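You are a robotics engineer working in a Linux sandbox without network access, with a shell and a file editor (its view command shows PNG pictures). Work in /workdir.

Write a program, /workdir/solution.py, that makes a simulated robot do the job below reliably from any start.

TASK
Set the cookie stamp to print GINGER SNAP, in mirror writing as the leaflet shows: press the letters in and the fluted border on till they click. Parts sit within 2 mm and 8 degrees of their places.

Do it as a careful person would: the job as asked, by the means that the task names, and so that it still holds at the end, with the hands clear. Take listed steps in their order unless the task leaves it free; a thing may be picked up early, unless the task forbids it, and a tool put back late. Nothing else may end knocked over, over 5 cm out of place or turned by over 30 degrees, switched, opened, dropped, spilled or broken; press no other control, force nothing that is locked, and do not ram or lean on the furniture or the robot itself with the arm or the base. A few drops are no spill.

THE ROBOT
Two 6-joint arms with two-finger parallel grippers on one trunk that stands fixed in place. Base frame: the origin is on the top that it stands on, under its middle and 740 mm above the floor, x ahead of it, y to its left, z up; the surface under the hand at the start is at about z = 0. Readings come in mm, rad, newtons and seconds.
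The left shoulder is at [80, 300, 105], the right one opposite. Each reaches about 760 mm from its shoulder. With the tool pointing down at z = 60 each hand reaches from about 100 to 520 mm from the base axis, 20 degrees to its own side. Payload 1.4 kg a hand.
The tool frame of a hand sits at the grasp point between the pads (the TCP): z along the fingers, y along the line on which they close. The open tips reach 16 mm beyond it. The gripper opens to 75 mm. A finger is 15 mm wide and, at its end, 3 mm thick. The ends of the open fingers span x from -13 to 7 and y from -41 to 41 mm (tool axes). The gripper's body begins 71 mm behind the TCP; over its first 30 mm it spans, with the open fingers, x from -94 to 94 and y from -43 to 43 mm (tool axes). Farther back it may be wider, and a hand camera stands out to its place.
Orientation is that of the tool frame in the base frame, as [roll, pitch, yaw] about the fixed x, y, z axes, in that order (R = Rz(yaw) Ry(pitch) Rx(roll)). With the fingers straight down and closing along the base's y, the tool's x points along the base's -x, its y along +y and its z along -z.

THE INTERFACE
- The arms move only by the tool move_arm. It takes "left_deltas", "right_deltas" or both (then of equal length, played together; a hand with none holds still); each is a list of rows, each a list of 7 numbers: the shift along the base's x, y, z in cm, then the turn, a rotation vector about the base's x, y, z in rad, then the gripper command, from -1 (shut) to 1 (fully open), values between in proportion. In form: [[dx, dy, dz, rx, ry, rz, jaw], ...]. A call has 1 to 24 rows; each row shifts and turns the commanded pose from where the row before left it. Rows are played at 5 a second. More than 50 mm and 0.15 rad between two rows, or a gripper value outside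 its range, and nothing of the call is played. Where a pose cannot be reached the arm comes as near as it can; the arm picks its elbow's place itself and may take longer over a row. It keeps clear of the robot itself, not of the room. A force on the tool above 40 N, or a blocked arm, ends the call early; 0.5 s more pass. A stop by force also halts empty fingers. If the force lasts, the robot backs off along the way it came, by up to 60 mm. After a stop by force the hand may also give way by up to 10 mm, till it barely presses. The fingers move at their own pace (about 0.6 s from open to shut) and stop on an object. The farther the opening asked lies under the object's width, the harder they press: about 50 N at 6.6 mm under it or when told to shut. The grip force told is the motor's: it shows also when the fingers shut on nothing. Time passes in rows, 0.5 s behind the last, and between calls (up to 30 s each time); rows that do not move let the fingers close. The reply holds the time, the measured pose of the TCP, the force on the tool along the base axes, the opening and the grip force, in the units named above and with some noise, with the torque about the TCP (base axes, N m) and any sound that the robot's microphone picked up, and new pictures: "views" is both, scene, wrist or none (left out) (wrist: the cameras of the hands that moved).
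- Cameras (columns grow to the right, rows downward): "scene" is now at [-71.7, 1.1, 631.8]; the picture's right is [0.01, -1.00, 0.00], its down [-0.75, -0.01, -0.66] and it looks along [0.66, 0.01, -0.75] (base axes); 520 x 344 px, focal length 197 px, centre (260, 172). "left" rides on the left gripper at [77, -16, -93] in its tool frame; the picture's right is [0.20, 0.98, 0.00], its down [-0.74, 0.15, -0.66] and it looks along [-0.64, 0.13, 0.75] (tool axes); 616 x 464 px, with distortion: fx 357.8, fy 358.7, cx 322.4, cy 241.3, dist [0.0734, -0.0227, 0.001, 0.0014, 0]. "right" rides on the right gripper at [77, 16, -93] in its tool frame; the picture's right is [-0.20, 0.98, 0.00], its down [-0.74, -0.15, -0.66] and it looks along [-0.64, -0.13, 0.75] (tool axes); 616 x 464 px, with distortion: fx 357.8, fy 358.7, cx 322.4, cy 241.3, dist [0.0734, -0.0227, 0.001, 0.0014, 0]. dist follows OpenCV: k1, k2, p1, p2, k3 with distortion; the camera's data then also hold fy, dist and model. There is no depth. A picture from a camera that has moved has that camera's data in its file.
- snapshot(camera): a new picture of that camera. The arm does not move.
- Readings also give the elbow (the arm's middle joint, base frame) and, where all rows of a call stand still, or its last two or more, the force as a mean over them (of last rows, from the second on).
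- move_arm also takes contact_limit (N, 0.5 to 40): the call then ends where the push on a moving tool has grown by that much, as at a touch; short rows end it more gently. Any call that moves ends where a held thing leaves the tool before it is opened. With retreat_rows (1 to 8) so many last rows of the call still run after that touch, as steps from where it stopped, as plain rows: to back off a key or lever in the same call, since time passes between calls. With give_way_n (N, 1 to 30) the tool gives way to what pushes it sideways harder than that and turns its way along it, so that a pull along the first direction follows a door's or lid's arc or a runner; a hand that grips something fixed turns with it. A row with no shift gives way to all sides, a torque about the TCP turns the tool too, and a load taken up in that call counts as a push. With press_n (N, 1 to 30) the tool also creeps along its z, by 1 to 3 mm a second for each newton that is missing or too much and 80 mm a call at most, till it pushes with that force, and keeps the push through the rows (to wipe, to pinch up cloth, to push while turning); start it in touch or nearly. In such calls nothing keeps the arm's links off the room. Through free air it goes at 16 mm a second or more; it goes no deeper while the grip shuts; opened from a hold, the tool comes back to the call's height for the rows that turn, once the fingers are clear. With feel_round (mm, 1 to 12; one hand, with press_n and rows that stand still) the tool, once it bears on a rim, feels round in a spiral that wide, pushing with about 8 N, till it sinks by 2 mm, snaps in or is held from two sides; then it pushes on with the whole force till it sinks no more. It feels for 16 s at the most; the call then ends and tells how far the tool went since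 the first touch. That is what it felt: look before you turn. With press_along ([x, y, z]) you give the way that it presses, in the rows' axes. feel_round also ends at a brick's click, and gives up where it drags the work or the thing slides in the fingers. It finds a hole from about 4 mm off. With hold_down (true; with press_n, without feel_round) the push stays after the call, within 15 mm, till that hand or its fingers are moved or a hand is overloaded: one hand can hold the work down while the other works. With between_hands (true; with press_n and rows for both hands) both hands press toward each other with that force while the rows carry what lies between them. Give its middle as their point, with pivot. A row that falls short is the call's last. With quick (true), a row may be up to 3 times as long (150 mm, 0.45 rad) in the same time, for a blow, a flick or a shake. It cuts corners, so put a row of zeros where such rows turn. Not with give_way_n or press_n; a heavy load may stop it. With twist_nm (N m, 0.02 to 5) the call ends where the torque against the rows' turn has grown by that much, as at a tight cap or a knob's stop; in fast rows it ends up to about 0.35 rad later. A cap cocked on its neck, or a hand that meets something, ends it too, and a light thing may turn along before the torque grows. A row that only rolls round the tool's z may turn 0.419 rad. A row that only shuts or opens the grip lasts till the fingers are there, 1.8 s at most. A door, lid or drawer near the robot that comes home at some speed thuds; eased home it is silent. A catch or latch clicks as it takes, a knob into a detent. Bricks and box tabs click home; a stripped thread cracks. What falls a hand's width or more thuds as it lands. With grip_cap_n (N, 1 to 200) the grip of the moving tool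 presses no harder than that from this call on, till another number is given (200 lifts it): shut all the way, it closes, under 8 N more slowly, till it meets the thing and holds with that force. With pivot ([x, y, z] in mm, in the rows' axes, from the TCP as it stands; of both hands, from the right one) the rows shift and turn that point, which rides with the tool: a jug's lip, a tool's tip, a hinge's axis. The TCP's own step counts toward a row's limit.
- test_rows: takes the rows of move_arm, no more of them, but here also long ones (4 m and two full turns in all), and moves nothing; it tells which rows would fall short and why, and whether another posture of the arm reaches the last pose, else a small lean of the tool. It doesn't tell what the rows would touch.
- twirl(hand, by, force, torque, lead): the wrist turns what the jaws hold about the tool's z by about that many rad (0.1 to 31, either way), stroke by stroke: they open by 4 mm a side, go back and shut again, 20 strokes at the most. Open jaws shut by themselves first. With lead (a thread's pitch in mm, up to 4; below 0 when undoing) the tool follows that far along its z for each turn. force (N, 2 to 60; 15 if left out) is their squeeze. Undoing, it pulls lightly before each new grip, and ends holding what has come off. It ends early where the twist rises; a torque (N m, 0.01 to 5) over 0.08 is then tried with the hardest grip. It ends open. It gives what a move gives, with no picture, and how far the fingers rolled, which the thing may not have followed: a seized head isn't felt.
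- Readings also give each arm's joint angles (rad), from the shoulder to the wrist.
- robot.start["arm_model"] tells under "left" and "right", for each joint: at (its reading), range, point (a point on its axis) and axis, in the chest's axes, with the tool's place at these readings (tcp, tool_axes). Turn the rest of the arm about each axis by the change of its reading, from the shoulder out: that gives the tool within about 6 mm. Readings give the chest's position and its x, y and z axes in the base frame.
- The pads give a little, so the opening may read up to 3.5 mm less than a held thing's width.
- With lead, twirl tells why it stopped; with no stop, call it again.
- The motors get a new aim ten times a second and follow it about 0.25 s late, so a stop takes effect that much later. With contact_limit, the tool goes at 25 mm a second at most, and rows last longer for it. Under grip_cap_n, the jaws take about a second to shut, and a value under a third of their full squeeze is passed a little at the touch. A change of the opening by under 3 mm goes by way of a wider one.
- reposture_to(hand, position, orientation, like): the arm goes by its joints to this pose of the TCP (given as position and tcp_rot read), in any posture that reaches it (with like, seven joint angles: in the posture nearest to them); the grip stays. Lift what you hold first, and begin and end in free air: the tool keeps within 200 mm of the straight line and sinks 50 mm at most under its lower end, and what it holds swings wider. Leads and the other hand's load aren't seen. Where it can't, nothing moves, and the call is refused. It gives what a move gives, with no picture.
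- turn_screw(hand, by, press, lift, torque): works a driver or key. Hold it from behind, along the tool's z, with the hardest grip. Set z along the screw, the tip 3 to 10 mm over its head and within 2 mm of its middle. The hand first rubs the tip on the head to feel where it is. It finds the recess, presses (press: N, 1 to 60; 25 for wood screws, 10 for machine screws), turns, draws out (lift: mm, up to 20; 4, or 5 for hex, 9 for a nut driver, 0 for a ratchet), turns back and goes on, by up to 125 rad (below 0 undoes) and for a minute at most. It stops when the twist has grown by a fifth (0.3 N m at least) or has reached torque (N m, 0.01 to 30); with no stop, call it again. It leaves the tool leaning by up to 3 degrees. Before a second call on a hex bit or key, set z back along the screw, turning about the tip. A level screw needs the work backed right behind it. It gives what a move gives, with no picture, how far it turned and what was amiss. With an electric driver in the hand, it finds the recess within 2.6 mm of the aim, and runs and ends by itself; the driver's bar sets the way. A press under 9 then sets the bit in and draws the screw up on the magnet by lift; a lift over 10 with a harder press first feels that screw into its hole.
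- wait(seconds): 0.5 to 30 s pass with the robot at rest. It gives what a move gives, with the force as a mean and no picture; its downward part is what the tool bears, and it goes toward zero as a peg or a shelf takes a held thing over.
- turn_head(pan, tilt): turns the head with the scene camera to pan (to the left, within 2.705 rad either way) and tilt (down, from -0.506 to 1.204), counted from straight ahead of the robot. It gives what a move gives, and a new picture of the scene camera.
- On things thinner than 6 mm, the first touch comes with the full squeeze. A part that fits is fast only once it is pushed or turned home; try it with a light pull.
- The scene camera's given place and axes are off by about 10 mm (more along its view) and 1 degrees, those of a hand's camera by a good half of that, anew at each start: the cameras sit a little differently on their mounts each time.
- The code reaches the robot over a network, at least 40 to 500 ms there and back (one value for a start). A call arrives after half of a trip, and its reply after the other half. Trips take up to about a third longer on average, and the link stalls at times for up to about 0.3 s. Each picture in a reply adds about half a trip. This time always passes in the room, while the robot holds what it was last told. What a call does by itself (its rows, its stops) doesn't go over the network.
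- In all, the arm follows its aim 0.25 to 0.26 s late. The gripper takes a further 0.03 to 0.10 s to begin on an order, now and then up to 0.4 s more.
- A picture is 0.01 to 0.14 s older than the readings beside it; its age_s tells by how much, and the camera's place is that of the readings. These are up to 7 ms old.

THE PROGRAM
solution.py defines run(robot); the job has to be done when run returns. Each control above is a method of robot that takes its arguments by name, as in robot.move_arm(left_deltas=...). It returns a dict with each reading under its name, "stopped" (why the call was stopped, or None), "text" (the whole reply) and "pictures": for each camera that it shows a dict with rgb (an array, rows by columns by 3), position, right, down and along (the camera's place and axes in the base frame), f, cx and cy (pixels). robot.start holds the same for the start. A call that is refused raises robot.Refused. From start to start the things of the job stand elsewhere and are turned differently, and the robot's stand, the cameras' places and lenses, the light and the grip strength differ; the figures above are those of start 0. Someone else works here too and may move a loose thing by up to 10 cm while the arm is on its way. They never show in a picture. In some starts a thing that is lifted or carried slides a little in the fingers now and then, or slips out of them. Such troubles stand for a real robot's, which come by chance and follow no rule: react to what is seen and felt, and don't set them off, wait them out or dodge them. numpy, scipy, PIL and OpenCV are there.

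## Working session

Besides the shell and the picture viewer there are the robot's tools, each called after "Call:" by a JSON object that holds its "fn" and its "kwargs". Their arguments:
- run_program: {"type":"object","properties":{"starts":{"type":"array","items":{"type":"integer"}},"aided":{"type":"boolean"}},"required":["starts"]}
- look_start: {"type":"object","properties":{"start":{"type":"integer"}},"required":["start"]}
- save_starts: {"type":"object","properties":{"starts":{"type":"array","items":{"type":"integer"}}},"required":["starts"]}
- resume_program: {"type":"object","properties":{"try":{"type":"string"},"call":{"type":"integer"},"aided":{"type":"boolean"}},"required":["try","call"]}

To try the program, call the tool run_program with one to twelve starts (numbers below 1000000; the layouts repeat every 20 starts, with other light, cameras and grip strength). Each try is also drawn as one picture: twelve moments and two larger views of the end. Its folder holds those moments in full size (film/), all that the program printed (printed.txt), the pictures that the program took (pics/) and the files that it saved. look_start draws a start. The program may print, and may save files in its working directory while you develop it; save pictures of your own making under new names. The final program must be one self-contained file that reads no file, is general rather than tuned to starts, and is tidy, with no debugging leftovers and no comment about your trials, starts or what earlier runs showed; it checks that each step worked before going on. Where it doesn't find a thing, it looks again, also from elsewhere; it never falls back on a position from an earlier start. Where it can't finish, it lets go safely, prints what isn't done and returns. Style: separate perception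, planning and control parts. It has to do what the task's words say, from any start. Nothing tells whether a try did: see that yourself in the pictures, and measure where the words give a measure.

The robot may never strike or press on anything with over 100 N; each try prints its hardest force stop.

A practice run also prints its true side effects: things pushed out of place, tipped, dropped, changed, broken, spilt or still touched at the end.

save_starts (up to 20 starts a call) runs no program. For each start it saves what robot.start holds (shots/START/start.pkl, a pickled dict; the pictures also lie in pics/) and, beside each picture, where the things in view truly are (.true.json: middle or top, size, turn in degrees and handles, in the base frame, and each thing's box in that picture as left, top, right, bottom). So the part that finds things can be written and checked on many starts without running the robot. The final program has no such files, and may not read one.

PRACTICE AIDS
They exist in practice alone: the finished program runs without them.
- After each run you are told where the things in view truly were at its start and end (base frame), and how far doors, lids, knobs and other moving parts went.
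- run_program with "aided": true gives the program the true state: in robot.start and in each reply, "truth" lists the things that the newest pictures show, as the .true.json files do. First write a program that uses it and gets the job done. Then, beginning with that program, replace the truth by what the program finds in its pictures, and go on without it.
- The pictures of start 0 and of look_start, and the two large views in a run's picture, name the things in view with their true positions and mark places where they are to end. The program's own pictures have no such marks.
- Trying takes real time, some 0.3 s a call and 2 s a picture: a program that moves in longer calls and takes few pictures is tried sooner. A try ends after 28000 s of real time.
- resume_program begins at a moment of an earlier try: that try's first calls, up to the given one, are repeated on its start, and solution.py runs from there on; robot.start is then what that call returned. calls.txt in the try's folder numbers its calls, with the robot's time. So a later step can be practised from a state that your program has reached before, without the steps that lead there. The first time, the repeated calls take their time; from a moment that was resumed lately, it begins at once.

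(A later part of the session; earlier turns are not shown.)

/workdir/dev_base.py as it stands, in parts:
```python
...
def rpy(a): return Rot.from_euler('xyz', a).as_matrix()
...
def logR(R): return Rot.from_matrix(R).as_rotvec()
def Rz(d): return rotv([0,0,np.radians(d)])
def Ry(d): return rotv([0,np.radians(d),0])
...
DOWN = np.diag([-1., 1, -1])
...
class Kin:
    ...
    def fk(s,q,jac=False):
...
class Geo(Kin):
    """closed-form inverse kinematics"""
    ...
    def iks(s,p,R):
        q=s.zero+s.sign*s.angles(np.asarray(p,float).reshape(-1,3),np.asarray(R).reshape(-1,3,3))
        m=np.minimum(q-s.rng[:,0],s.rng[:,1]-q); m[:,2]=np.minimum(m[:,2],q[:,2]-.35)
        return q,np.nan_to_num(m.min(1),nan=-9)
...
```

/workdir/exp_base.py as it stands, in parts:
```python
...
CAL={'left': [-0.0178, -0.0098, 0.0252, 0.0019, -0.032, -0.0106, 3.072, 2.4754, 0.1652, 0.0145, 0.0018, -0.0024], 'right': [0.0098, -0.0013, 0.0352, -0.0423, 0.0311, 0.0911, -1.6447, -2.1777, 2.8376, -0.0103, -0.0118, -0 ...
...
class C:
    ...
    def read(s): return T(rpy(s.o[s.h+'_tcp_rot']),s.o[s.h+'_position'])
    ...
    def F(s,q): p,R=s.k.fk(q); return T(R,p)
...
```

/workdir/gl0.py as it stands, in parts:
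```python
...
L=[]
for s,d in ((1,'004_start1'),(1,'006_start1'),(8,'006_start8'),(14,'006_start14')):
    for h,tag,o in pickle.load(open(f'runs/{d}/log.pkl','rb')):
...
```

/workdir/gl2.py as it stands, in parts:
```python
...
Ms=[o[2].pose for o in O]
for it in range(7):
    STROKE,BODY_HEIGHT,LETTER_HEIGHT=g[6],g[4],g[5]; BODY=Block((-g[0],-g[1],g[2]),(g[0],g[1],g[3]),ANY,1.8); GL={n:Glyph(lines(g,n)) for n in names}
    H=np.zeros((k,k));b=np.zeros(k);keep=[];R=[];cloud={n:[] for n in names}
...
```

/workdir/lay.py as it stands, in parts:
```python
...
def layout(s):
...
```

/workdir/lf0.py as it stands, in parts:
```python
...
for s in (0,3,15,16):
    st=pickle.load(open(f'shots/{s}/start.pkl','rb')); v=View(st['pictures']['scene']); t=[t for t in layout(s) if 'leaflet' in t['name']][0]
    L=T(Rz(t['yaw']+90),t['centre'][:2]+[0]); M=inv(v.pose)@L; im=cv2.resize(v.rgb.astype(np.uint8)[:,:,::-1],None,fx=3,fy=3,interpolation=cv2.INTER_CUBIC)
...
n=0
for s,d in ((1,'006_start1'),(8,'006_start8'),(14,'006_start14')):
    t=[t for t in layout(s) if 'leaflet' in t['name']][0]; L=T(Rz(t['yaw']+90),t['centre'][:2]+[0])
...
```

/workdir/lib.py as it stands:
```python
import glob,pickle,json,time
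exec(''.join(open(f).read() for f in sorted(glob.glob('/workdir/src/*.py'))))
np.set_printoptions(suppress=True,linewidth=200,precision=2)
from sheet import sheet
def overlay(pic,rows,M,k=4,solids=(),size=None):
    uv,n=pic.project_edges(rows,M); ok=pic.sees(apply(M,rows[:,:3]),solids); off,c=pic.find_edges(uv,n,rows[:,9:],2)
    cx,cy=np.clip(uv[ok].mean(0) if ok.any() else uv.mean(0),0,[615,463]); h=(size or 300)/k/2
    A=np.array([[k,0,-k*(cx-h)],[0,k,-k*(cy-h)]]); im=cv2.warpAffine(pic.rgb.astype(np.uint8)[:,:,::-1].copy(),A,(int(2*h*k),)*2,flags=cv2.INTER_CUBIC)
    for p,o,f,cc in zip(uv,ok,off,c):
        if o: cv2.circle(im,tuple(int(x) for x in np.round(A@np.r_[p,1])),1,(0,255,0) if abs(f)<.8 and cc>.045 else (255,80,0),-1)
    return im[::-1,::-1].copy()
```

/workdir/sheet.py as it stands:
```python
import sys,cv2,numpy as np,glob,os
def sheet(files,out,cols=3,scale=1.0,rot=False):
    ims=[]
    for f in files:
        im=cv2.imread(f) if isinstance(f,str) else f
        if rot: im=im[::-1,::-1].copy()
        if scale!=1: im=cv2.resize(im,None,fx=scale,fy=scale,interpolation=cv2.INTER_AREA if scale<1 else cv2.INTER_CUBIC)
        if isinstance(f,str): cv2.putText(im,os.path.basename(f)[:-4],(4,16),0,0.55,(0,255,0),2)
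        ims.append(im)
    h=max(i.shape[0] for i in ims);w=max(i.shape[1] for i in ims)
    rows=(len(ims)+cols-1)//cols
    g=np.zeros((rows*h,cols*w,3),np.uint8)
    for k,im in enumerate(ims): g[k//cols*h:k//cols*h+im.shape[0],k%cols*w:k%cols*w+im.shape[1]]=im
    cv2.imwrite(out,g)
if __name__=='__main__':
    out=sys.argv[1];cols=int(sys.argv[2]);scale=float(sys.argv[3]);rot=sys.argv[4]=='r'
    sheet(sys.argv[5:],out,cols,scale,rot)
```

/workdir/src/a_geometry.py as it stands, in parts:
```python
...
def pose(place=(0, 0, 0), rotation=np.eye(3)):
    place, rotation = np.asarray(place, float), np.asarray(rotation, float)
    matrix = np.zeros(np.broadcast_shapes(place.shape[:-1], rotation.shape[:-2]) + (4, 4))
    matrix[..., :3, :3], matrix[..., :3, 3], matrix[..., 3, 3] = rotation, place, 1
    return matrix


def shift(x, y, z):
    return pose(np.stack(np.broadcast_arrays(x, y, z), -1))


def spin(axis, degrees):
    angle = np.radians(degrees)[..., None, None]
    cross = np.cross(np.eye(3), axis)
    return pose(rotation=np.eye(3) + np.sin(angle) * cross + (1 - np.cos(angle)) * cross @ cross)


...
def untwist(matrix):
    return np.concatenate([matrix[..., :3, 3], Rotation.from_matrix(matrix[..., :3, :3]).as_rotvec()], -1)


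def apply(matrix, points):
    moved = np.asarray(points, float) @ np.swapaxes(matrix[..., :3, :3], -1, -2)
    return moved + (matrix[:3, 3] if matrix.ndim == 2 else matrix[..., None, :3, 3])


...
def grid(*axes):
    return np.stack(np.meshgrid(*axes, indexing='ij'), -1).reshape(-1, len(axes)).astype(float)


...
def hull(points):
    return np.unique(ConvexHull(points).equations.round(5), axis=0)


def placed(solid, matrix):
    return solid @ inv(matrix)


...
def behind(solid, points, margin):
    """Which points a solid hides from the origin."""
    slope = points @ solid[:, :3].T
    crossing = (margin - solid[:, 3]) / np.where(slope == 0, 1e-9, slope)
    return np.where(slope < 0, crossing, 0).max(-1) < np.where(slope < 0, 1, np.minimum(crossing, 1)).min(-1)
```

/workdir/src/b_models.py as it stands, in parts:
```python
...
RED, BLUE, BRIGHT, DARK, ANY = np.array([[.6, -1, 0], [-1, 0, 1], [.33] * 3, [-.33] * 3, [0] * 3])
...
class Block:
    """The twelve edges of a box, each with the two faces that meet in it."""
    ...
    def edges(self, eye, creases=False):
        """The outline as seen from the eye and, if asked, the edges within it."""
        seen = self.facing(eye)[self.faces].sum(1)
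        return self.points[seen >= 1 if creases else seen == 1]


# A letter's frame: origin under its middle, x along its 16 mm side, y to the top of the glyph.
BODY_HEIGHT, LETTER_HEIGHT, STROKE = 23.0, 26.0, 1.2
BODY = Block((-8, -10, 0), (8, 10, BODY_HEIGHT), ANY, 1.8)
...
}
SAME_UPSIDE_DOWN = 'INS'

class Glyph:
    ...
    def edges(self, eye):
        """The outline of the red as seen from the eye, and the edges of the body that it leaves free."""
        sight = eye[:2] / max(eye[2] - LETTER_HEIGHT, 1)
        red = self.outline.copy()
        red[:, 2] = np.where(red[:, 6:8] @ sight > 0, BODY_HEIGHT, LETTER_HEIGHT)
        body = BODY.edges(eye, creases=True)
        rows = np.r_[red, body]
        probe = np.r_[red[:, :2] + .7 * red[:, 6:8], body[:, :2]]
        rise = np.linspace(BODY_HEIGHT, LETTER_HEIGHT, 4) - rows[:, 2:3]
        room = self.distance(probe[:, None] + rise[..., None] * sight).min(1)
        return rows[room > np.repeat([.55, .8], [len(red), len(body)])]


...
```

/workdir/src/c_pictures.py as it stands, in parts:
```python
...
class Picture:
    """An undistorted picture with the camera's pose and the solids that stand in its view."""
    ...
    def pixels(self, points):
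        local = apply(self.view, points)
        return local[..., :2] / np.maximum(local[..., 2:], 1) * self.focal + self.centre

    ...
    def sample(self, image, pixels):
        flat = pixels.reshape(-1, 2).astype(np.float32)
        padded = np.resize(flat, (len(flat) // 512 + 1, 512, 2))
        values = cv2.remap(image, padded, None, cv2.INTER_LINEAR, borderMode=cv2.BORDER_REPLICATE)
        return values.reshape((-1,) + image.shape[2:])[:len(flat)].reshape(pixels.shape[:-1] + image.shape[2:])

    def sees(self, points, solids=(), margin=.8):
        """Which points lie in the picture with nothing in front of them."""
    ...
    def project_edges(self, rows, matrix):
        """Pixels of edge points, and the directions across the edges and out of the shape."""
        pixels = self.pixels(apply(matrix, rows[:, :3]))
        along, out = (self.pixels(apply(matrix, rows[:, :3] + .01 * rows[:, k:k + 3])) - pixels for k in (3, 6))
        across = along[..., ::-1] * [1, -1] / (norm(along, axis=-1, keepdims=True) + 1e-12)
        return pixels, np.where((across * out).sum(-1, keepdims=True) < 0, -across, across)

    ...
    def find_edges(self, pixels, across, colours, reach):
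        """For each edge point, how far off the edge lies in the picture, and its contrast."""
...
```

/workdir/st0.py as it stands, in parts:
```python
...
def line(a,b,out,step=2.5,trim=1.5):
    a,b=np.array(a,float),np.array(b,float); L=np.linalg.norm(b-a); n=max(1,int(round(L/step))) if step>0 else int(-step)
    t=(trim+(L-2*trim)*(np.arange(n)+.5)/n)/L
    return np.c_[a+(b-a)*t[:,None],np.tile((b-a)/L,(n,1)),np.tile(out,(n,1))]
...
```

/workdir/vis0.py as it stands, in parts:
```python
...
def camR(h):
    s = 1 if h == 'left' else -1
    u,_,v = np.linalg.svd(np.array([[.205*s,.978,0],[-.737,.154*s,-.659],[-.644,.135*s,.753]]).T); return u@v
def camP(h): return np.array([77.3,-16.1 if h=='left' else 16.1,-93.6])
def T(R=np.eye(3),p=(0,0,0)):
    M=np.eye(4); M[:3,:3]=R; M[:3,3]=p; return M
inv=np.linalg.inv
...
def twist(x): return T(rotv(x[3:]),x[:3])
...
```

View /workdir/tmp/a.png

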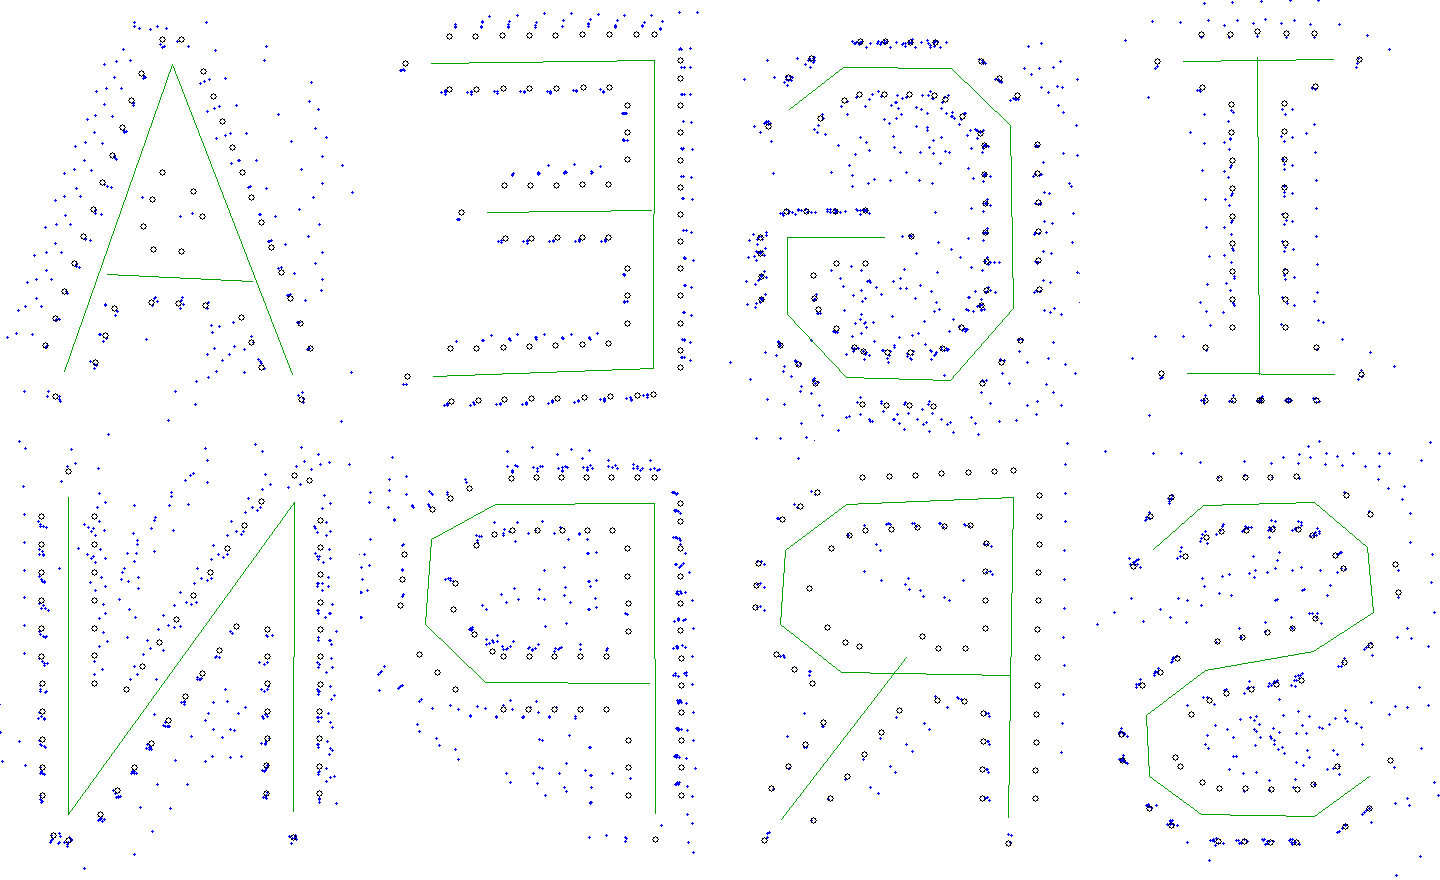

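```bash
cd /workdir; sed -i 's/^    STROKE,BODY_HEIGHT,LETTER_HEIGHT=g\[6\],g\[4\],g\[5\]; BODY=/    import lib; lib.STROKE,lib.BODY_HEIGHT,lib.LETTER_HEIGHT=g[6],g[4],g[5]; lib.BODY=BODY=/' gl2.py; sed -i 's/range(7):/range(10):/' gl2.py; python gl2.py
```

```text
0.368 [ 8.05 10.07  0.   21.39 21.58 25.    1.14]
0.207 [ 8.09 10.13  0.   20.9  21.12 24.71  1.12]
0.154 [ 8.11 10.15  0.   20.74 20.96 24.61  1.11]
0.142 [ 8.12 10.16  0.   20.67 20.9  24.58  1.11]
0.137 [ 8.12 10.16  0.   20.64 20.86 24.55  1.11]
0.138 [ 8.12 10.16  0.   20.63 20.85 24.54  1.11]
0.135 [ 8.12 10.16  0.   20.62 20.84 24.54  1.11]
0.135 [ 8.12 10.16  0.   20.62 20.84 24.53  1.11]
0.134 [ 8.12 10.16  0.   20.62 20.84 24.53  1.11]
0.135 [ 8.12 10.16  0.   20.62 20.84 24.53  1.11]
A [[-5.1, -7.1], [-0.0, 7.0], [5.1, -7.0]] [[[-3.3, -2.7], [3.3, -2.6]]]
E [[-5.1, 7.2], [5.0, 7.1], [5.0, -6.9], [-5.0, -7.2]] [[[5.0, 0.4], [-2.5, 0.3]]]
G [[-5.0, 5.2], [-2.6, 7.2], [2.5, 7.1], [5.1, 4.3], [5.1, -4.1], [2.4, -7.2], [-2.5, -7.1], [-5.1, -4.3], [-5.2, -0.6], [-0.7, -0.6]] []
I [[-3.5, 7.1], [3.5, 7.1]] [[[0.0, 7.1], [-0.0, -7.2]], [[-3.4, -7.2], [3.5, -7.2]]]
N [[5.2, -6.9], [5.2, 7.1], [-5.2, -7.1], [-5.2, 7.0]] []
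P [[5.2, -7.0], [5.2, 7.2], [-2.2, 7.2], [-5.1, 5.0], [-5.4, 1.2], [-2.2, -1.1], [5.0, -1.2]] []
R [[5.0, -6.9], [5.1, 7.3], [-2.6, 7.5], [-5.2, 5.3], [-5.4, 1.7], [-2.7, -0.2], [5.0, -0.5]] [[[0.1, -0.1], [-5.4, -7.0]]]
S [[-4.9, 5.2], [-2.6, 7.2], [2.8, 7.2], [5.2, 5.1], [5.1, 2.1], [2.7, 0.4], [-2.4, -0.3], [-5.3, -2.3], [-5.1, -5.2], [-2.6, -7.2], [2.6, -7.2], [5.1, -5.4]] []
[ 0.05 -0.09  0.76 -0.01 -0.05  0.2 ] [1.96 1.23 1.61 0.19 0.32 0.43]
```

View /workdir/tmp/a.png

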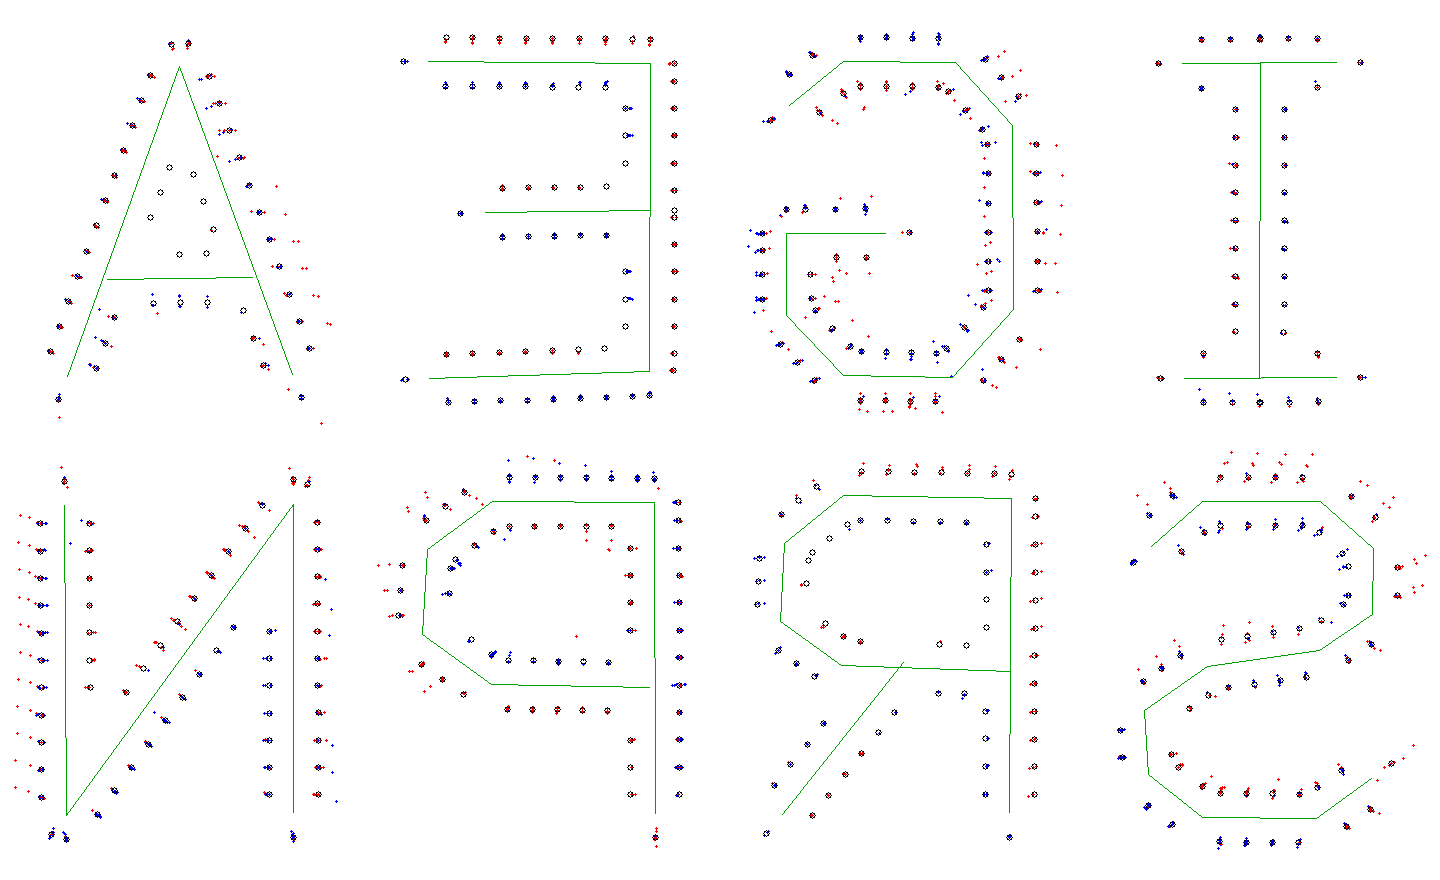

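```bash
cd /workdir; python - <<'E'
s=open('src/b_models.py').read()
a=s.index("BODY_HEIGHT, LETTER_HEIGHT, STROKE"); b=s.index("SAME_UPSIDE_DOWN")
s=s[:a]+'''BODY_HEIGHT, LETTER_HEIGHT, STROKE = 22.2, 26.0, 1.1
BODY = Block((-8.05, -10.05, 1.6), (8.05, 10.05, BODY_HEIGHT - .2), ANY, 1.8)
LETTER_SOLID = box((-8, -10, 0), (8, 10, LETTER_HEIGHT))
STROKES = {
    'A': [[(-5.1, -7.1), (0, 7.1), (5.1, -7.1)], [(-3.3, -2.6), (3.3, -2.6)]],
    'E': [[(-5.1, 7.1), (5.1, 7.1), (5.1, -7.1), (-5.1, -7.1)], [(5.1, .3), (-2.5, .3)]],
    'G': [[(-5, 5.1), (-2.5, 7.1), (2.5, 7.1), (5.1, 4.3), (5.1, -4.3), (2.5, -7.1), (-2.5, -7.1),
           (-5.1, -4.3), (-5.1, -.6), (-.6, -.6)]],
    'I': [[(-3.5, 7.1), (3.5, 7.1)], [(0, 7.1), (0, -7.1)], [(-3.5, -7.1), (3.5, -7.1)]],
    'N': [[(5.1, -7.1), (5.1, 7.1), (-5.1, -7.1), (-5.1, 7.1)]],
    'P': [[(5.1, -7.1), (5.1, 7.1), (-2.4, 7.1), (-5.1, 5), (-5.1, 1.1), (-2.4, -1.1), (5.1, -1.1)]],
    'R': [[(5.1, -7.1), (5.1, 7.1), (-2.5, 7.1), (-5.1, 5.1), (-5.1, 1.6), (-2.5, -.4), (5.1, -.4)],
          [(0, -.4), (-5.1, -7.1)]],
    'S': [[(-5, 5.2), (-2.6, 7.1), (2.6, 7.1), (5.1, 5.1), (5.1, 2.2), (2.6, .4), (-2.6, -.4), (-5.1, -2.2),
           (-5.1, -5.1), (-2.6, -7.1), (2.6, -7.1), (5, -5.2)]],
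}
'''+s[b:]
s=s.replace("body = BODY.edges(eye, creases=True)","body = BODY.edges(eye)")
s+='''# The border's frame: origin under its middle, y along its length.
BORDER_HEIGHT, BORDER_INSIDE, BORDER_OUTSIDE = 28.0, np.array([35.4, 66.4]), np.array([39.0, 70.0])
BORDER_SOLID = box((*-BORDER_OUTSIDE, 0), (*BORDER_OUTSIDE, BORDER_HEIGHT))


def border_wall(axis, sign):
    low, high = -BORDER_OUTSIDE, BORDER_OUTSIDE.copy()
    low[axis], high[axis] = sorted(sign * np.array([BORDER_INSIDE[axis], BORDER_OUTSIDE[axis]]))
    return Block((*low, 0), (*high, BORDER_HEIGHT), RED, 2.3)


WALLS = [border_wall(axis, sign) for axis in (0, 1) for sign in (1, -1)]


def border_edges(eye):
    """The edges of the border that have no other part of it before or behind them."""
    rows = np.vstack([wall.edges(eye) for wall in WALLS])
    rays = 3 * (rows[:, :3] + rows[:, 6:9] - eye)
    return rows[~np.any([behind(placed(wall.solid, pose(-eye)), rays, 0) for wall in WALLS], 0)]


'''
open('src/b_models.py','w').write(s)
E
cat > old.py <<'E'
from lib import *
import vis0
V,FX=pickle.load(open('tmp/fing.pkl','rb')); CAL=pickle.load(open('tmp/cal.pkl','rb'))
K={k:vis0.Geo(pickle.load(open(f'shots/{k[0]}/start.pkl','rb')),k[1]) for k in CAL}
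def fingers(w):
    return [hull((np.array(idx)+[0,w/2,0])*[1,side,1]) for side in (1,-1) for idx in ([V[0],V[1],V[3],V[4],V[5],[6,0,-22]],[V[1],V[2],V[5],[6,0,-14],[-75,3,-64],[9,3,-66],[9,34,-66]])]+[box((-94,-45,-140),(10,45,-62))]
def oldpics(runs=((1,'004_start1'),(1,'006_start1'),(8,'006_start8'),(14,'006_start14'),(14,'007_start14'),(14,'008_start14'),(14,'010_start14')),want=lambda tag:True):
    for s,d in runs:
        for h,tag,o in pickle.load(open(f'runs/{d}/log.pkl','rb')):
            if h not in o.get('pictures',{}) or not want(tag): continue
            k=K[s,h]; y=CAL[s,h]; q=k.iks(o[h+'_position'],vis0.rpy(o[h+'_tcp_rot']))[0][0]; p,R=k.fk(q+y[:6]); tool=twist(y[6:])@pose(p,R)
            P=Picture(o['pictures'][h],tool@pose(vis0.camP(h),vis0.camR(h))@twist(FX[s,h]),[placed(x,tool) for x in fingers(o[h+'_grip_width'])]); P.tool=tool; P.truth=o['truth']; P.tag=tag; P.key=(s,h,d)
            yield P
E
cat > bo0.py <<'E'
from old import *
import lib
O=[]
for p in oldpics(((1,'004_start1'),(1,'006_start1'),(8,'006_start8'),(14,'006_start14'),(14,'010_start14'))):
    t=[t for t in p.truth if 'fluted' in t['name']]
    if not t: continue
    M=pose(np.array(t[0]['centre'])-[0,0,14])@spin(Z,t[0]['yaw']+90)
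    if norm(M[:3,3]-p.eye)>260: continue
    f=p.fit(border_edges,M,[4,4,3,.7,.7,2],(12,8,5,3,2,2))
    if f.count>60: O.append([p,f.pose,M]); print(p.key,p.tag,f.share.round(2),f.count,untwist(inv(M)@f.pose)*[1,1,1,57,57,57])
g=np.array([35.4,66.4,39,70,39,70,0,0,28,28.])  # inner, outer top, outer bottom, z inner bottom, z outer bottom, z inner top, z outer top
def warp(P,g):
    P=P.copy(); top=P[:,2]/28; inner=np.zeros(len(P),bool)
    for a,(i,o) in enumerate(((35.4,39),(66.4,70))):
        s=np.sign(P[:,a]); m=np.abs(np.abs(P[:,a])-i)<1e-6; n=np.abs(np.abs(P[:,a])-o)<1e-6; P[m,a]=s[m]*g[a]; P[n,a]=(s*(g[2+a]*top+g[4+a]*(1-top)))[n]; inner|=m
    P[:,2]=np.where(inner,g[6]*(1-top)+g[8]*top,g[7]*(1-top)+g[9]*top); return P
g0=g.copy()
for it in range(8):
    H=np.eye(10)*.3;b=.3*(g-g0);keep=[];R=[]
    for p,M,M0 in O:
        rows=border_edges(apply(inv(M),p.eye)); rows=rows[p.sees(apply(M,rows[:,:3]))]; r2=rows.copy(); r2[:,:3]=warp(rows[:,:3],g)
        uv,ac=p.project_edges(r2,M); off,c=p.find_edges(uv,ac,rows[:,9:],3); ok=c>.06; rows,ac,tg=rows[ok],ac[ok],(uv+ac*off[:,None])[ok]
        f=lambda z:np.r_[((tg-p.pixels(apply(M@twist(z[:6]),warp(rows[:,:3],z[6:]))))*ac).sum(1),untwist(inv(M0)@M@twist(z[:6]))/[2,2,1.5,.01,.01,.015]]
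        z=np.r_[np.zeros(6),g]; r=f(z); Jm=np.array([(f(z+1e-4*e)-r)/1e-4 for e in np.eye(16)]).T
        w=1/(.6**2+r**2)/2; w[-6:]=1; A=Jm.T@(Jm*w[:,None]); c=Jm.T@(w*r); Ai=inv(A[:6,:6]); H+=A[6:,6:]-A[6:,:6]@Ai@A[:6,6:]; b+=c[6:]-A[6:,:6]@Ai@c[:6]; keep.append((Ai,A[:6,6:],c[:6])); R+=list(r[:-6])
    H[8,8]+=1e4; dg=-np.linalg.solve(H,b); g=g+dg
    for o,(Ai,B,c) in zip(O,keep): o[1]=o[1]@twist(-Ai@(c+B@dg))
    print(np.median(np.abs(R)).round(2),g)
print(np.mean([untwist(inv(M0)@M)*[1,1,1,57,57,57] for p,M,M0 in O],0))
ims=[]
for p,M,_ in O[::max(1,len(O)//3)][:3]+O[-4:-3]:
    rows=border_edges(apply(inv(M),p.eye)); rows[:,:3]=warp(rows[:,:3],g); ims.append(overlay(p,rows,M,2,size=600))
from lay import layout
acc=[]
for s in range(20):
    p=Picture(pickle.load(open(f'shots/{s}/start.pkl','rb'))['pictures']['scene']); t=[t for t in layout(s) if 'leaflet' in t['name']][0]
    L=pose(t['centre'][:2]+[0])@spin(Z,t['yaw']+90)@shift(-96,0,0)@spin(Y,30); G=grid(np.arange(330,-30,-1.),np.arange(240,-240,-1.))
    acc.append(p.sample(p.rgb,p.pixels(apply(L,np.c_[0*G[:,0],G[:,1],G[:,0]]))).reshape(360,480,3))
ref=acc[15]; al=[]
for a in acc:
    r=cv2.matchTemplate(np.pad(a,((40,40),(40,40),(0,0)),'edge'),ref[40:-30,40:-40].copy(),cv2.TM_CCOEFF_NORMED); j,i=np.unravel_index(r.argmax(),r.shape); al.append((i-80,j-80,r.max()))
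al=np.array(al); print(al.mean(0),al.std(0))
m=np.median([cv2.warpAffine(a,np.float32([[1,0,al[:,0].mean()-i],[0,1,al[:,1].mean()-j]]),(480,360)) for a,(i,j,_) in zip(acc,al)],0)
im=cv2.resize(m.astype(np.uint8)[:,:,::-1],None,fx=1.25,fy=1.25,interpolation=cv2.INTER_CUBIC)
for y in range(-200,201,50): cv2.putText(im,str(y),(int((240-y)*1.25),440),0,.4,(255,0,0)); cv2.line(im,(int((240-y)*1.25),0),(int((240-y)*1.25),450),(0,255,0))
for v in range(0,301,50): cv2.putText(im,str(v),(0,int((330-v)*1.25)),0,.4,(255,0,0)); cv2.line(im,(0,int((330-v)*1.25)),(600,int((330-v)*1.25)),(0,255,0))
sheet(ims+[im],'tmp/a.png',3); np.save('tmp/leaf.npy',m)
E
python bo0.py
```

```text
(1, 'right', '006_start1') border low 65 0.82 316 [-5.45 -4.95  5.58 -0.37 -0.72 -0.89]
(1, 'right', '006_start1') border low 89 0.71 261 [-4.05 -3.6   6.13 -1.7  -0.96 -1.32]
(1, 'right', '006_start1') border low 79 0.63 238 [-2.4  -3.69  4.94 -0.81 -0.88 -0.8 ]
(8, 'right', '006_start8') letter g2 low 67 0.8 148 [-2.06  0.93 -1.54 -0.37  0.94  1.41]
(8, 'right', '006_start8') border low 78 0.84 268 [-2.3   3.16  2.66  0.92 -0.76  0.85]
(8, 'right', '006_start8') border low 85 0.74 315 [-1.21  1.85  1.33  0.35  0.08  0.62]
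(8, 'right', '006_start8') border low 79 0.63 249 [-0.56  0.82  0.09  0.1  -0.03  0.85]
(14, 'right', '006_start14') letter g2 low 65 0.75 252 [-0.44  1.42  2.93 -0.28 -1.68  0.27]
(14, 'right', '006_start14') border low 67 0.8 301 [-4.24  1.44  4.43 -0.86 -0.76 -0.71]
(14, 'right', '006_start14') border low 83 0.71 290 [-0.79 -0.67  4.05  0.06 -0.49 -0.01]
(14, 'right', '006_start14') border low 78 0.79 307 [-1.03 -0.37  3.16 -0.46 -1.7   0.62]
(14, 'right', '010_start14') near 0.58 174 [-2.68 -0.76  3.01  0.06 -1.17  0.15]
(14, 'right', '010_start14') down 0.64 162 [-4.06 -0.43  3.82 -0.45 -1.28  0.07]
(14, 'right', '010_start14') grip 0 0.62 140 [-4.17 -0.58  4.03 -0.62 -1.1   0.3 ]
(14, 'right', '010_start14') lift 0.69 155 [-3.69 -0.62  4.18 -0.58 -1.56 -0.64]
(14, 'right', '010_start14') carry 0.66 147 [-1.83  0.57  2.77  0.09 -1.6  -0.6 ]
(14, 'right', '010_start14') hover 0.65 145 [-1.81 -0.78  2.37 -0.56 -0.8  -0.02]
(14, 'right', '010_start14') hover 0.61 136 [-1.51 -0.28  2.32 -0.31 -0.88 -0.07]
(14, 'right', '010_start14') feel 0.54 122 [-2.3  -0.16  1.07  1.63 -0.69  0.45]
0.38 [35.68 66.89 39.59 70.79 39.42 70.72  2.49  0.38 28.   29.32]
0.35 [35.5  66.55 39.55 70.61 39.29 70.47  3.68  0.73 28.   29.63]
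0.32 [35.43 66.42 39.53 70.54 39.27 70.37  4.11  0.9  28.   29.71]
0.32 [35.4  66.35 39.52 70.52 39.26 70.32  4.3   0.97 28.   29.71]
0.32 [35.37 66.3  39.51 70.51 39.27 70.3   4.42  1.03 28.   29.71]
0.32 [35.35 66.26 39.5  70.5  39.28 70.27  4.52  1.09 28.   29.71]
0.32 [35.33 66.23 39.49 70.5  39.28 70.26  4.59  1.14 27.99 29.72]
0.33 [35.31 66.2  39.49 70.5  39.28 70.25  4.68  1.2  27.99 29.74]
[-1.96 -0.41 -0.81 -0.07  0.06  0.01]
[ 4.3  -2.85  0.79] [10.33  8.13  0.11]
```

View /workdir/tmp/a.png

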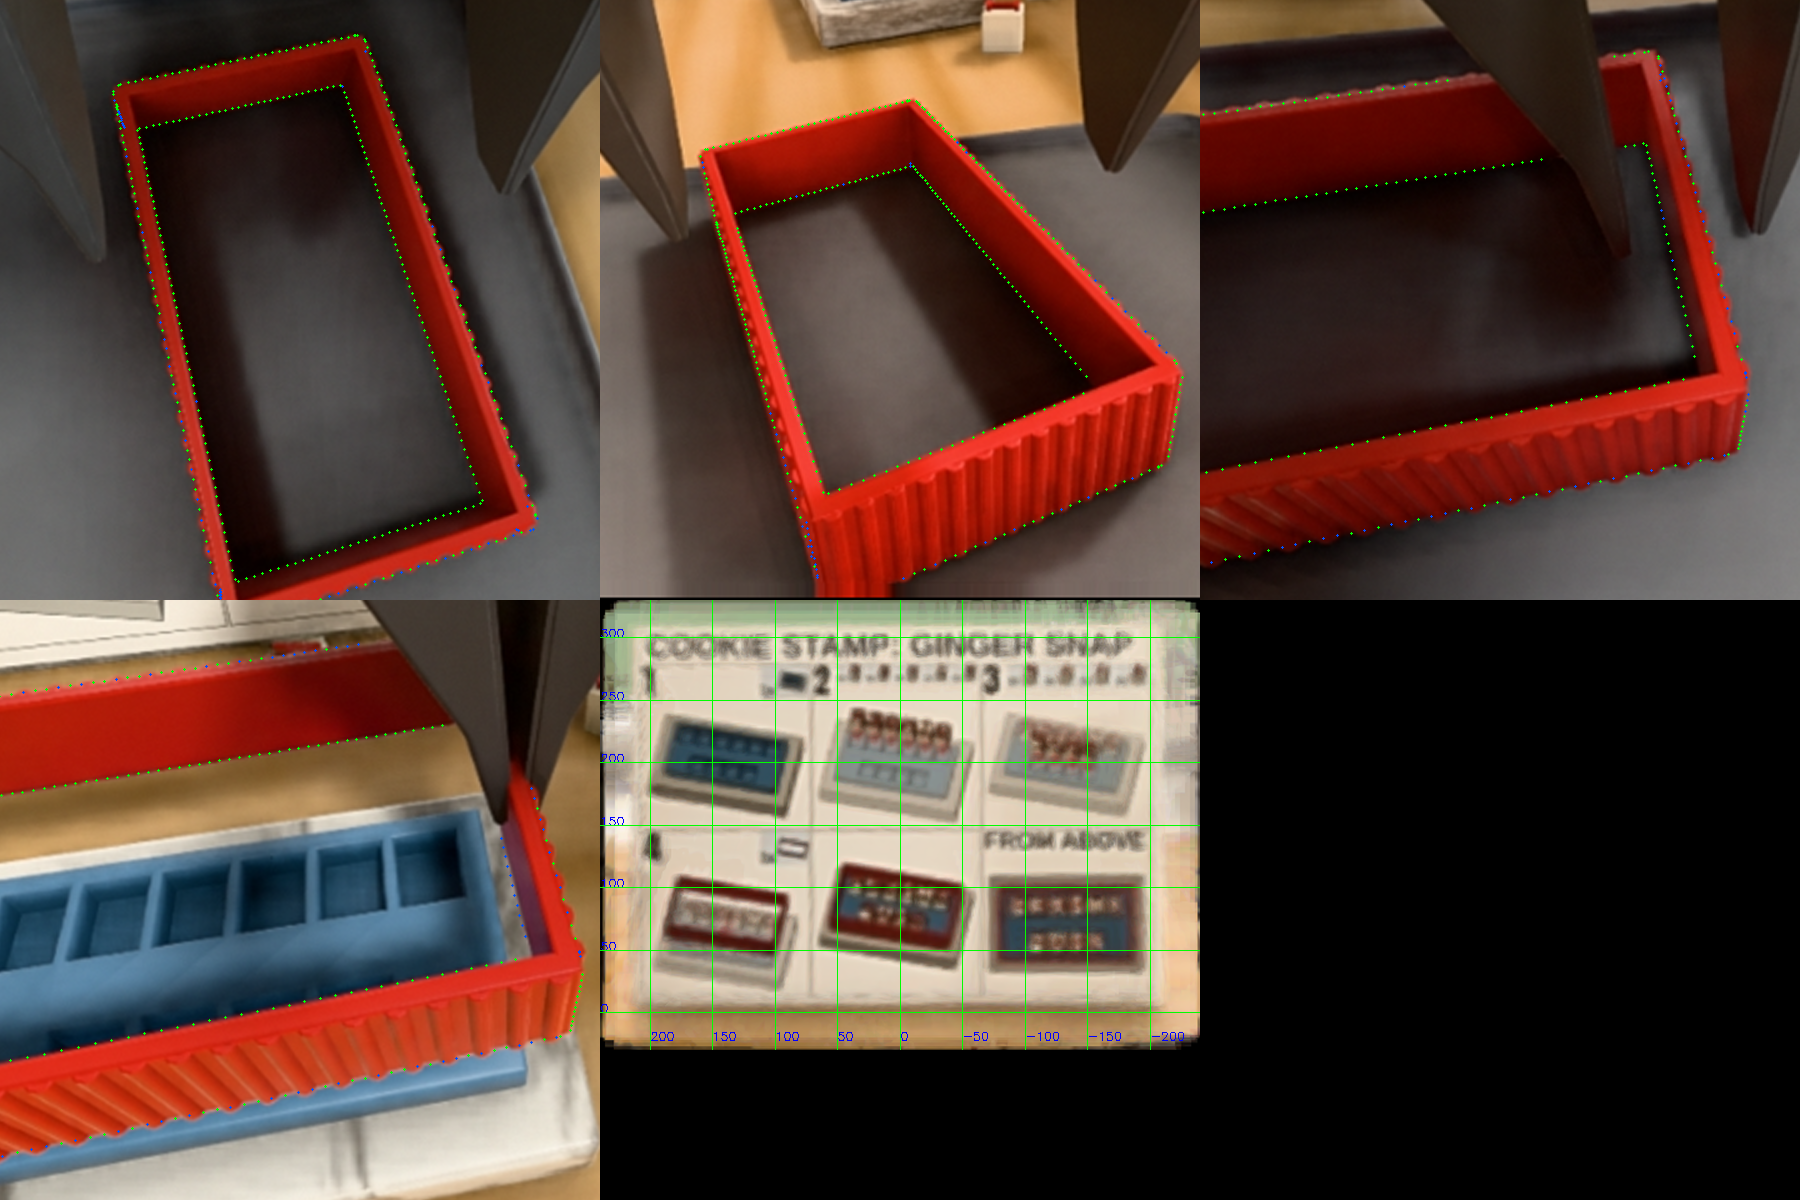

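```bash
cd /workdir; cat > e1.py <<'E'
def run(robot):
    A=C(robot,'left'); k=A.k; rng=np.random.default_rng(0); out=[]; shown=0
    print(k.rng.round(2).tolist(),k.at,k.base,k.L,k.z0,k.r0)
    while len(out)<420:
        r=rng.uniform(70,330); az=np.radians(rng.uniform(-125,100)); p=np.array([60+r*np.cos(az),300+r*np.sin(az),rng.choice([30,30,80,140])])
        R=Rz(np.degrees(az)+rng.uniform(-115,115))@Ry(rng.uniform(-40,40))@DOWN
        q,m=k.iks(p,R)
        if m[0]<.03: continue
        q0=A.q(A.cmd); n=10; P=[A.F(q0+(q[0]-q0)*i/n) for i in range(n+1)]
        rows=[[float(x) for x in list((b[:3,3]-a[:3,3])/10)+list(logR(b[:3,:3]@a[:3,:3].T))+[0]] for a,b in zip(P,P[1:])]
        o=robot.test_rows(left_deltas=rows); out.append((p,R,q[0],o))
        if shown<1 or (shown<3 and 'body' in str(o)): print(str(o)[:700]); shown+=1
    pickle.dump(out,open('tr.pkl','wb'))
E
cat dev_base.py exp_base.py e1.py > solution.py
```

```text
(no output)
```

Call:
{"fn": "run_program", "kwargs": {"starts": [14], "aided": true}}

```text
start 14: the program ran to its end; ended at 144 s after 420 calls; force stops 0; side effects: none; picture: runs/012_start14/film.png
truly, at the start (base frame, mm): cookie stamp block middle [345.0, -10.0, 17.0], turned -90.0 degrees; letter g block middle [219.0, 58.0, 13.0], turned -175.0 degrees; letter i block middle [196.0, -296.0, 17.0], turned 114.0 degrees; letter n block middle [324.0, 386.0, 17.0], turned 124.0 degrees; letter g block middle [302.0, -262.0, 17.0], turned -4.0 degrees; letter e block middle [509.0, 271.0, 13.0], turned -62.0 degrees; letter r block middle [247.0, -365.0, 17.0], turned -54.0 degrees; letter s block middle [353.0, 114.0, 13.0], turned 64.0 degrees; letter n block middle [433.0, -133.0, 13.0], turned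 -125.0 degrees; letter a block middle [465.0, -23.0, 13.0], turned -169.0 degrees; letter p block middle [417.0, 225.0, 17.0], turned 100.0 degrees; fluted border middle [370.0, -286.0, 18.0], turned -83.0 degrees; border pan middle [305.0, -294.0, 6.0], turned -87.0 degrees; letter pan middle [304.0, 297.0, 6.0], turned -89.0 degrees; cookie stamp leaflet middle [593.0, -62.0, 133.0], turned -91.0 degrees
truly, at the end (base frame, mm): cookie stamp block middle [345.0, -10.0, 17.0], turned -90.0 degrees; letter g block middle [219.0, 58.0, 13.0], turned -175.0 degrees; letter i block middle [196.0, -296.0, 17.0], turned 114.0 degrees; letter n block middle [324.0, 386.0, 17.0], turned 124.0 degrees; letter g block middle [302.0, -262.0, 17.0], turned -4.0 degrees; letter e block middle [509.0, 271.0, 13.0], turned -62.0 degrees; letter r block middle [247.0, -365.0, 17.0], turned -54.0 degrees; letter s block middle [353.0, 114.0, 13.0], turned 64.0 degrees; letter n block middle [433.0, -133.0, 13.0], turned -125.0 degrees; letter a block middle [465.0, -23.0, 13.0], turned -169.0 degrees; letter p block middle [417.0, 225.0, 17.0], turned 100.0 degrees; fluted border middle [370.0, -286.0, 18.0], turned -83.0 degrees; border pan middle [305.0, -294.0, 6.0], turned -87.0 degrees; letter pan middle [304.0, 297.0, 6.0], turned -89.0 degrees; cookie stamp leaflet middle [593.0, -62.0, 133.0], turned -91.0 degrees
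[[-2.58, 3.02], [-1.54, 2.06], [0.03, 3.05], [-1.54, 1.54], [0.03, 3.11], [-2.06, 2.06]] [0.  0.4 1.3 1.4 1.6 0. ] [ 59.9 300.1] [np.float64(264.0630964705339), np.float64(252.2455342284317), np.float64(73.94658080344367)] 105.0 20.000237898769146
{'stopped': None, 'text': 'every row is in reach', 'every row is in reach': '', 'truth': [{'name': 'cookie stamp block', 'centre': [345.0, -10.0, 17.0], 'size': [160.0, 100.0, 34.0], 'yaw': -90.0, 'tilt': 0, 'foot_top_z': [0.0, 34.0]}, {'name': 'letter g block', 'centre': [219.0, 58.0, 13.0], 'size': [16.0, 20.0, 26.0], 'yaw': -175.0, 'tilt': 0, 'foot_top_z': [0.0, 26.0]}, {'name': 'letter i block', 'centre': [196.0, -296.0, 17.0], 'size': [16.0, 20.0, 26.0], 'yaw': 114.0, 'tilt': 0, 'foot_top_z': [4.0, 30.0]}, {'name': 'letter n block', 'centre': [324.0, 386.0, 17.0], 'size': [16.0, 20.0, 26.0], 'yaw': 124.0, 'tilt': 0, 'foot_top_z': [4.0, 30.0]}, {'name': 'letter g block', 'centre': [302.0
{'stopped': None, 'text': "left hand would fall short: row 10 (row 10: the arm would meet the robot's body; short by 8.0 mm and 0.0 rad; no clear posture reaches the last pose from here; it does with the tool turned by [-0.262, 0.017, 0.017] rad about the base axes)", 'left hand would fall short': "row 10 (row 10: the arm would meet the robot's body; short by 8.0 mm and 0.0 rad; no clear posture reaches the last pose from here; it does with the tool turned by [-0.262, 0.017, 0.017] rad about the base axes)", 'truth': [{'name': 'cookie stamp block', 'centre': [345.0, -10.0, 17.0], 'size': [160.0, 100.0, 34.0], 'yaw': -90.0, 'tilt': 0, 'foot_top_z': [0.0, 34.0]}, {'name': 'letter g block', 'ce
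{'stopped': None, 'text': "left hand would fall short: row 10 (row 10: the arm would meet the robot's body; short by 28.0 mm and 0.087 rad; no clear posture reaches the last pose from here; it does with the tool turned by [0.0, 0.262, 0.052] rad about the base axes)", 'left hand would fall short': "row 10 (row 10: the arm would meet the robot's body; short by 28.0 mm and 0.087 rad; no clear posture reaches the last pose from here; it does with the tool turned by [0.0, 0.262, 0.052] rad about the base axes)", 'truth': [{'name': 'cookie stamp block', 'centre': [345.0, -10.0, 17.0], 'size': [160.0, 100.0, 34.0], 'yaw': -90.0, 'tilt': 0, 'foot_top_z': [0.0, 34.0]}, {'name': 'letter g block', 'ce
```

```bash
cd /workdir; cat > tr.py <<'E'
from lib import *
import kin,re,collections
D=pickle.load(open('runs/012_start14/tr.pkl','rb')); k=kin.Geo(pickle.load(open('shots/14/start.pkl','rb')),'left')
print(collections.Counter(re.sub(r'[-\d.]+','',o['text'])[:80] for p,R,q,o in D))
bad=np.array(['every row' not in o['text'] for *_,o in D]); M=np.array([pose(p,R) for p,R,q,o in D]); Q=np.array([d[2] for d in D]); print(bad.mean())
def seg(P,a,b):
    r=b-a; t=np.clip(((P-a)*r).sum(-1)/(r*r).sum(-1),0,1); return norm(P-a-t[...,None]*r,axis=-1)
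J=np.array([k.fk(q,True)[3] for q in Q])
ims=[]
pts={'body':grid([-94,0],[-45,45],[-71,-100]),'cam':np.array([[90,-16,-90.],[70,-16,-120]]),'fing':np.array([[0,0,15.],[-35,0,-20]])}
feat={}
for n,p in pts.items():
    P=apply(M,p); feat[n+'_base']=seg(P,np.array([60,300,0.]),np.array([60,300,110.])).min(1); feat[n+'_upper']=seg(P,J[:,None,1],J[:,None,2]).min(1); feat[n+'_fore']=seg(P,J[:,None,2],J[:,None,3]).min(1); feat[n+'_pole']=seg(P,np.array([-30,0,0.]),np.array([-30,0,600.])).min(1)
left=np.ones(len(D),bool)
for it in range(4):
    best=max(((bad&left&(f<t)).sum()-1.5*(~bad&left&(f<t)).sum(),n,t) for n,f in feat.items() for t in range(30,200,3)); f=feat[best[1]]
    print(best,(bad&left&(f<best[2])).sum(),(~bad&left&(f<best[2])).sum()); left&=f>=best[2]
print((bad&left).sum())
for i in np.where(bad&left)[0][:14]: print(D[i][0],Q[i],{n:int(f[i]) for n,f in feat.items() if f[i]<140},D[i][3]['text'][27:110])
E
python tr.py
```

```text
Counter({'every row is in reach': 282, "left hand would fall short: row  (row : the arm would meet the robot's body; sho": 56, "left hand would fall short: row ,  (row : the arm would meet the robot's body; s": 55, "left hand would fall short: row , ,  (row : the arm would meet the robot's body;": 21, "left hand would fall short: row , , ,  (row : the arm would meet the robot's bod": 6})
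0.32857142857142857
(np.float64(65.0), 'body_upper', 87) 77 8
(np.float64(31.0), 'fing_pole', 120) 40 6
(np.float64(6.0), 'cam_base', 75) 6 0
(np.float64(2.0), 'cam_upper', 39) 2 0
13
[ 27.79 138.25  80.  ] [1.54 0.29 1.94 1.49 1.41 0.24] {'body_fore': 136, 'body_pole': 53, 'cam_upper': 106, 'cam_fore': 107, 'cam_pole': 132, 'fing_pole': 122}  row 10 (row 10: the arm would meet the robot's body; short by 29.0 mm and 0.105 ra
[ 67.26 455.6   30.  ] [-1.27 -0.3   2.47  0.99  1.58 -0.96] {'body_base': 115, 'body_upper': 95, 'cam_base': 134, 'cam_upper': 122}  row 10 (row 10: the arm would meet the robot's body; short by 3.0 mm and 0.0 rad; 
[ 15.31 165.79  30.  ] [1.58 0.1  2.27 1.15 1.4  0.39] {'body_upper': 123, 'body_pole': 63, 'cam_base': 131, 'cam_upper': 107, 'fing_base': 136}  row 10 (row 10: the arm would meet the robot's body; short by 27.0 mm and 0.07 rad
[-29.63 156.96  80.  ] [ 2.13 -0.3   2.25  1.11  1.57 -0.01] {'body_pole': 59, 'cam_base': 88, 'cam_upper': 67, 'fing_pole': 130}  row 8, 9, 10 (row 8: the arm would meet the robot's body; short by 31.0 mm and 0.1
[197.51 381.47  30.  ] [-1.11 -0.38  2.59  0.98  1.29  1.38] {'body_base': 109, 'body_upper': 93}  row 10 (row 10: the arm would meet the robot's body; short by 6.0 mm and 0.07 rad;
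[ 75.9  194.21  30.  ] [0.99 0.26 2.29 1.25 1.37 0.26] {'body_base': 125, 'body_upper': 107, 'cam_base': 119, 'cam_upper': 83, 'cam_fore': 130, 'fing_base': 100, 'fing_upper': 120}  row 10 (row 10: the arm would meet the robot's body; short by 12.0 mm and 0.035 ra
[108.81 403.82  30.  ] [-1.24  0.02  2.33  1.15  1.52  0.12] {'body_base': 138, 'body_upper': 119, 'cam_base': 82, 'cam_upper': 56, 'fing_base': 109, 'fing_upper': 126}  row 10 (row 10: the arm would meet the robot's body; short by 6.0 mm and 0.035 rad
[85.8  17.48 30.  ] [1.56 0.18 2.   1.1  1.95 1.93] {'body_pole': 78, 'cam_pole': 38, 'fing_pole': 122}  row 10 (row 10: the arm would meet the robot's body; short by 27.0 mm and 0.07 rad
[ 60.83 182.95  30.  ] [ 1.35 -0.15  2.42  1.09  1.5   0.31] {'body_base': 117, 'body_upper': 98, 'body_pole': 126, 'cam_base': 86, 'cam_upper': 73, 'fing_base': 114, 'fing_upper': 130}  row 10 (row 10: the arm would meet the robot's body; short by 9.0 mm and 0.035 rad
[ 60.8  138.74  30.  ] [ 1.62  0.38  2.02  1.3   1.61 -0.06] {'body_pole': 31, 'cam_base': 139, 'cam_upper': 86, 'cam_fore': 123, 'fing_pole': 130}  row 9, 10 (row 9: the arm would meet the robot's body; short by 18.0 mm and 0.087 
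[-12.6  160.27  30.  ] [ 1.67 -0.42  2.56  1.01  1.48  1.5 ] {'body_base': 113, 'body_upper': 95, 'body_pole': 115}  row 10 (row 10: the arm would meet the robot's body; short by 24.0 mm and 0.017 ra
[ 41.66 206.69  30.  ] [ 1.41 -0.01  2.41  1.17  1.44  0.27] {'body_base': 106, 'body_upper': 87, 'body_pole': 114, 'cam_base': 90, 'cam_upper': 69, 'cam_fore': 139, 'fing_base': 90, 'fing_upper': 114}  row 9, 10 (row 9: the arm would meet the robot's body; short by 5.0 mm and 0.017 r
[131.93  66.44  30.  ] [ 1.23 -0.47  2.66  0.31  1.47 -0.13] {'body_pole': 126, 'cam_base': 114, 'cam_upper': 97}  row 10 (row 10: the arm would meet the robot's body; short by 7.0 mm and 0.035 rad
```

```bash
cd /workdir; python - <<'E'
import numpy as np,cv2
m=np.load('tmp/leaf.npy').mean(2); w=np.percentile(m[30:320,40:440],80)
for v in np.arange(290,0,-20):
    print("    '"+''.join(' .+#'[int(np.clip((1-m[330-v-10:330-v+10,240-u-10:240-u+10].mean()/w)*4.6+.35,0,3))] for u in range(190,-191,-20))+"',")
E
```

```text
    '...... ..  .... ... ',
    '     +. ...... .. ..',
    '                    ',
    '.++.    +++.  ...   ',
    '.####+ .++++. .++++.',
    '+####+ .+++.. ..++. ',
    '..+++. .....   .... ',
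    '                    ',
    '.    .        .. ...',
    ' ..    .#++.  ......',
    '.++++. +####+.#####+',
    '.+++++ #####+.#####+',
    '.++##. ..++#..#####+',
    '.....         ......',
    '....................',
```

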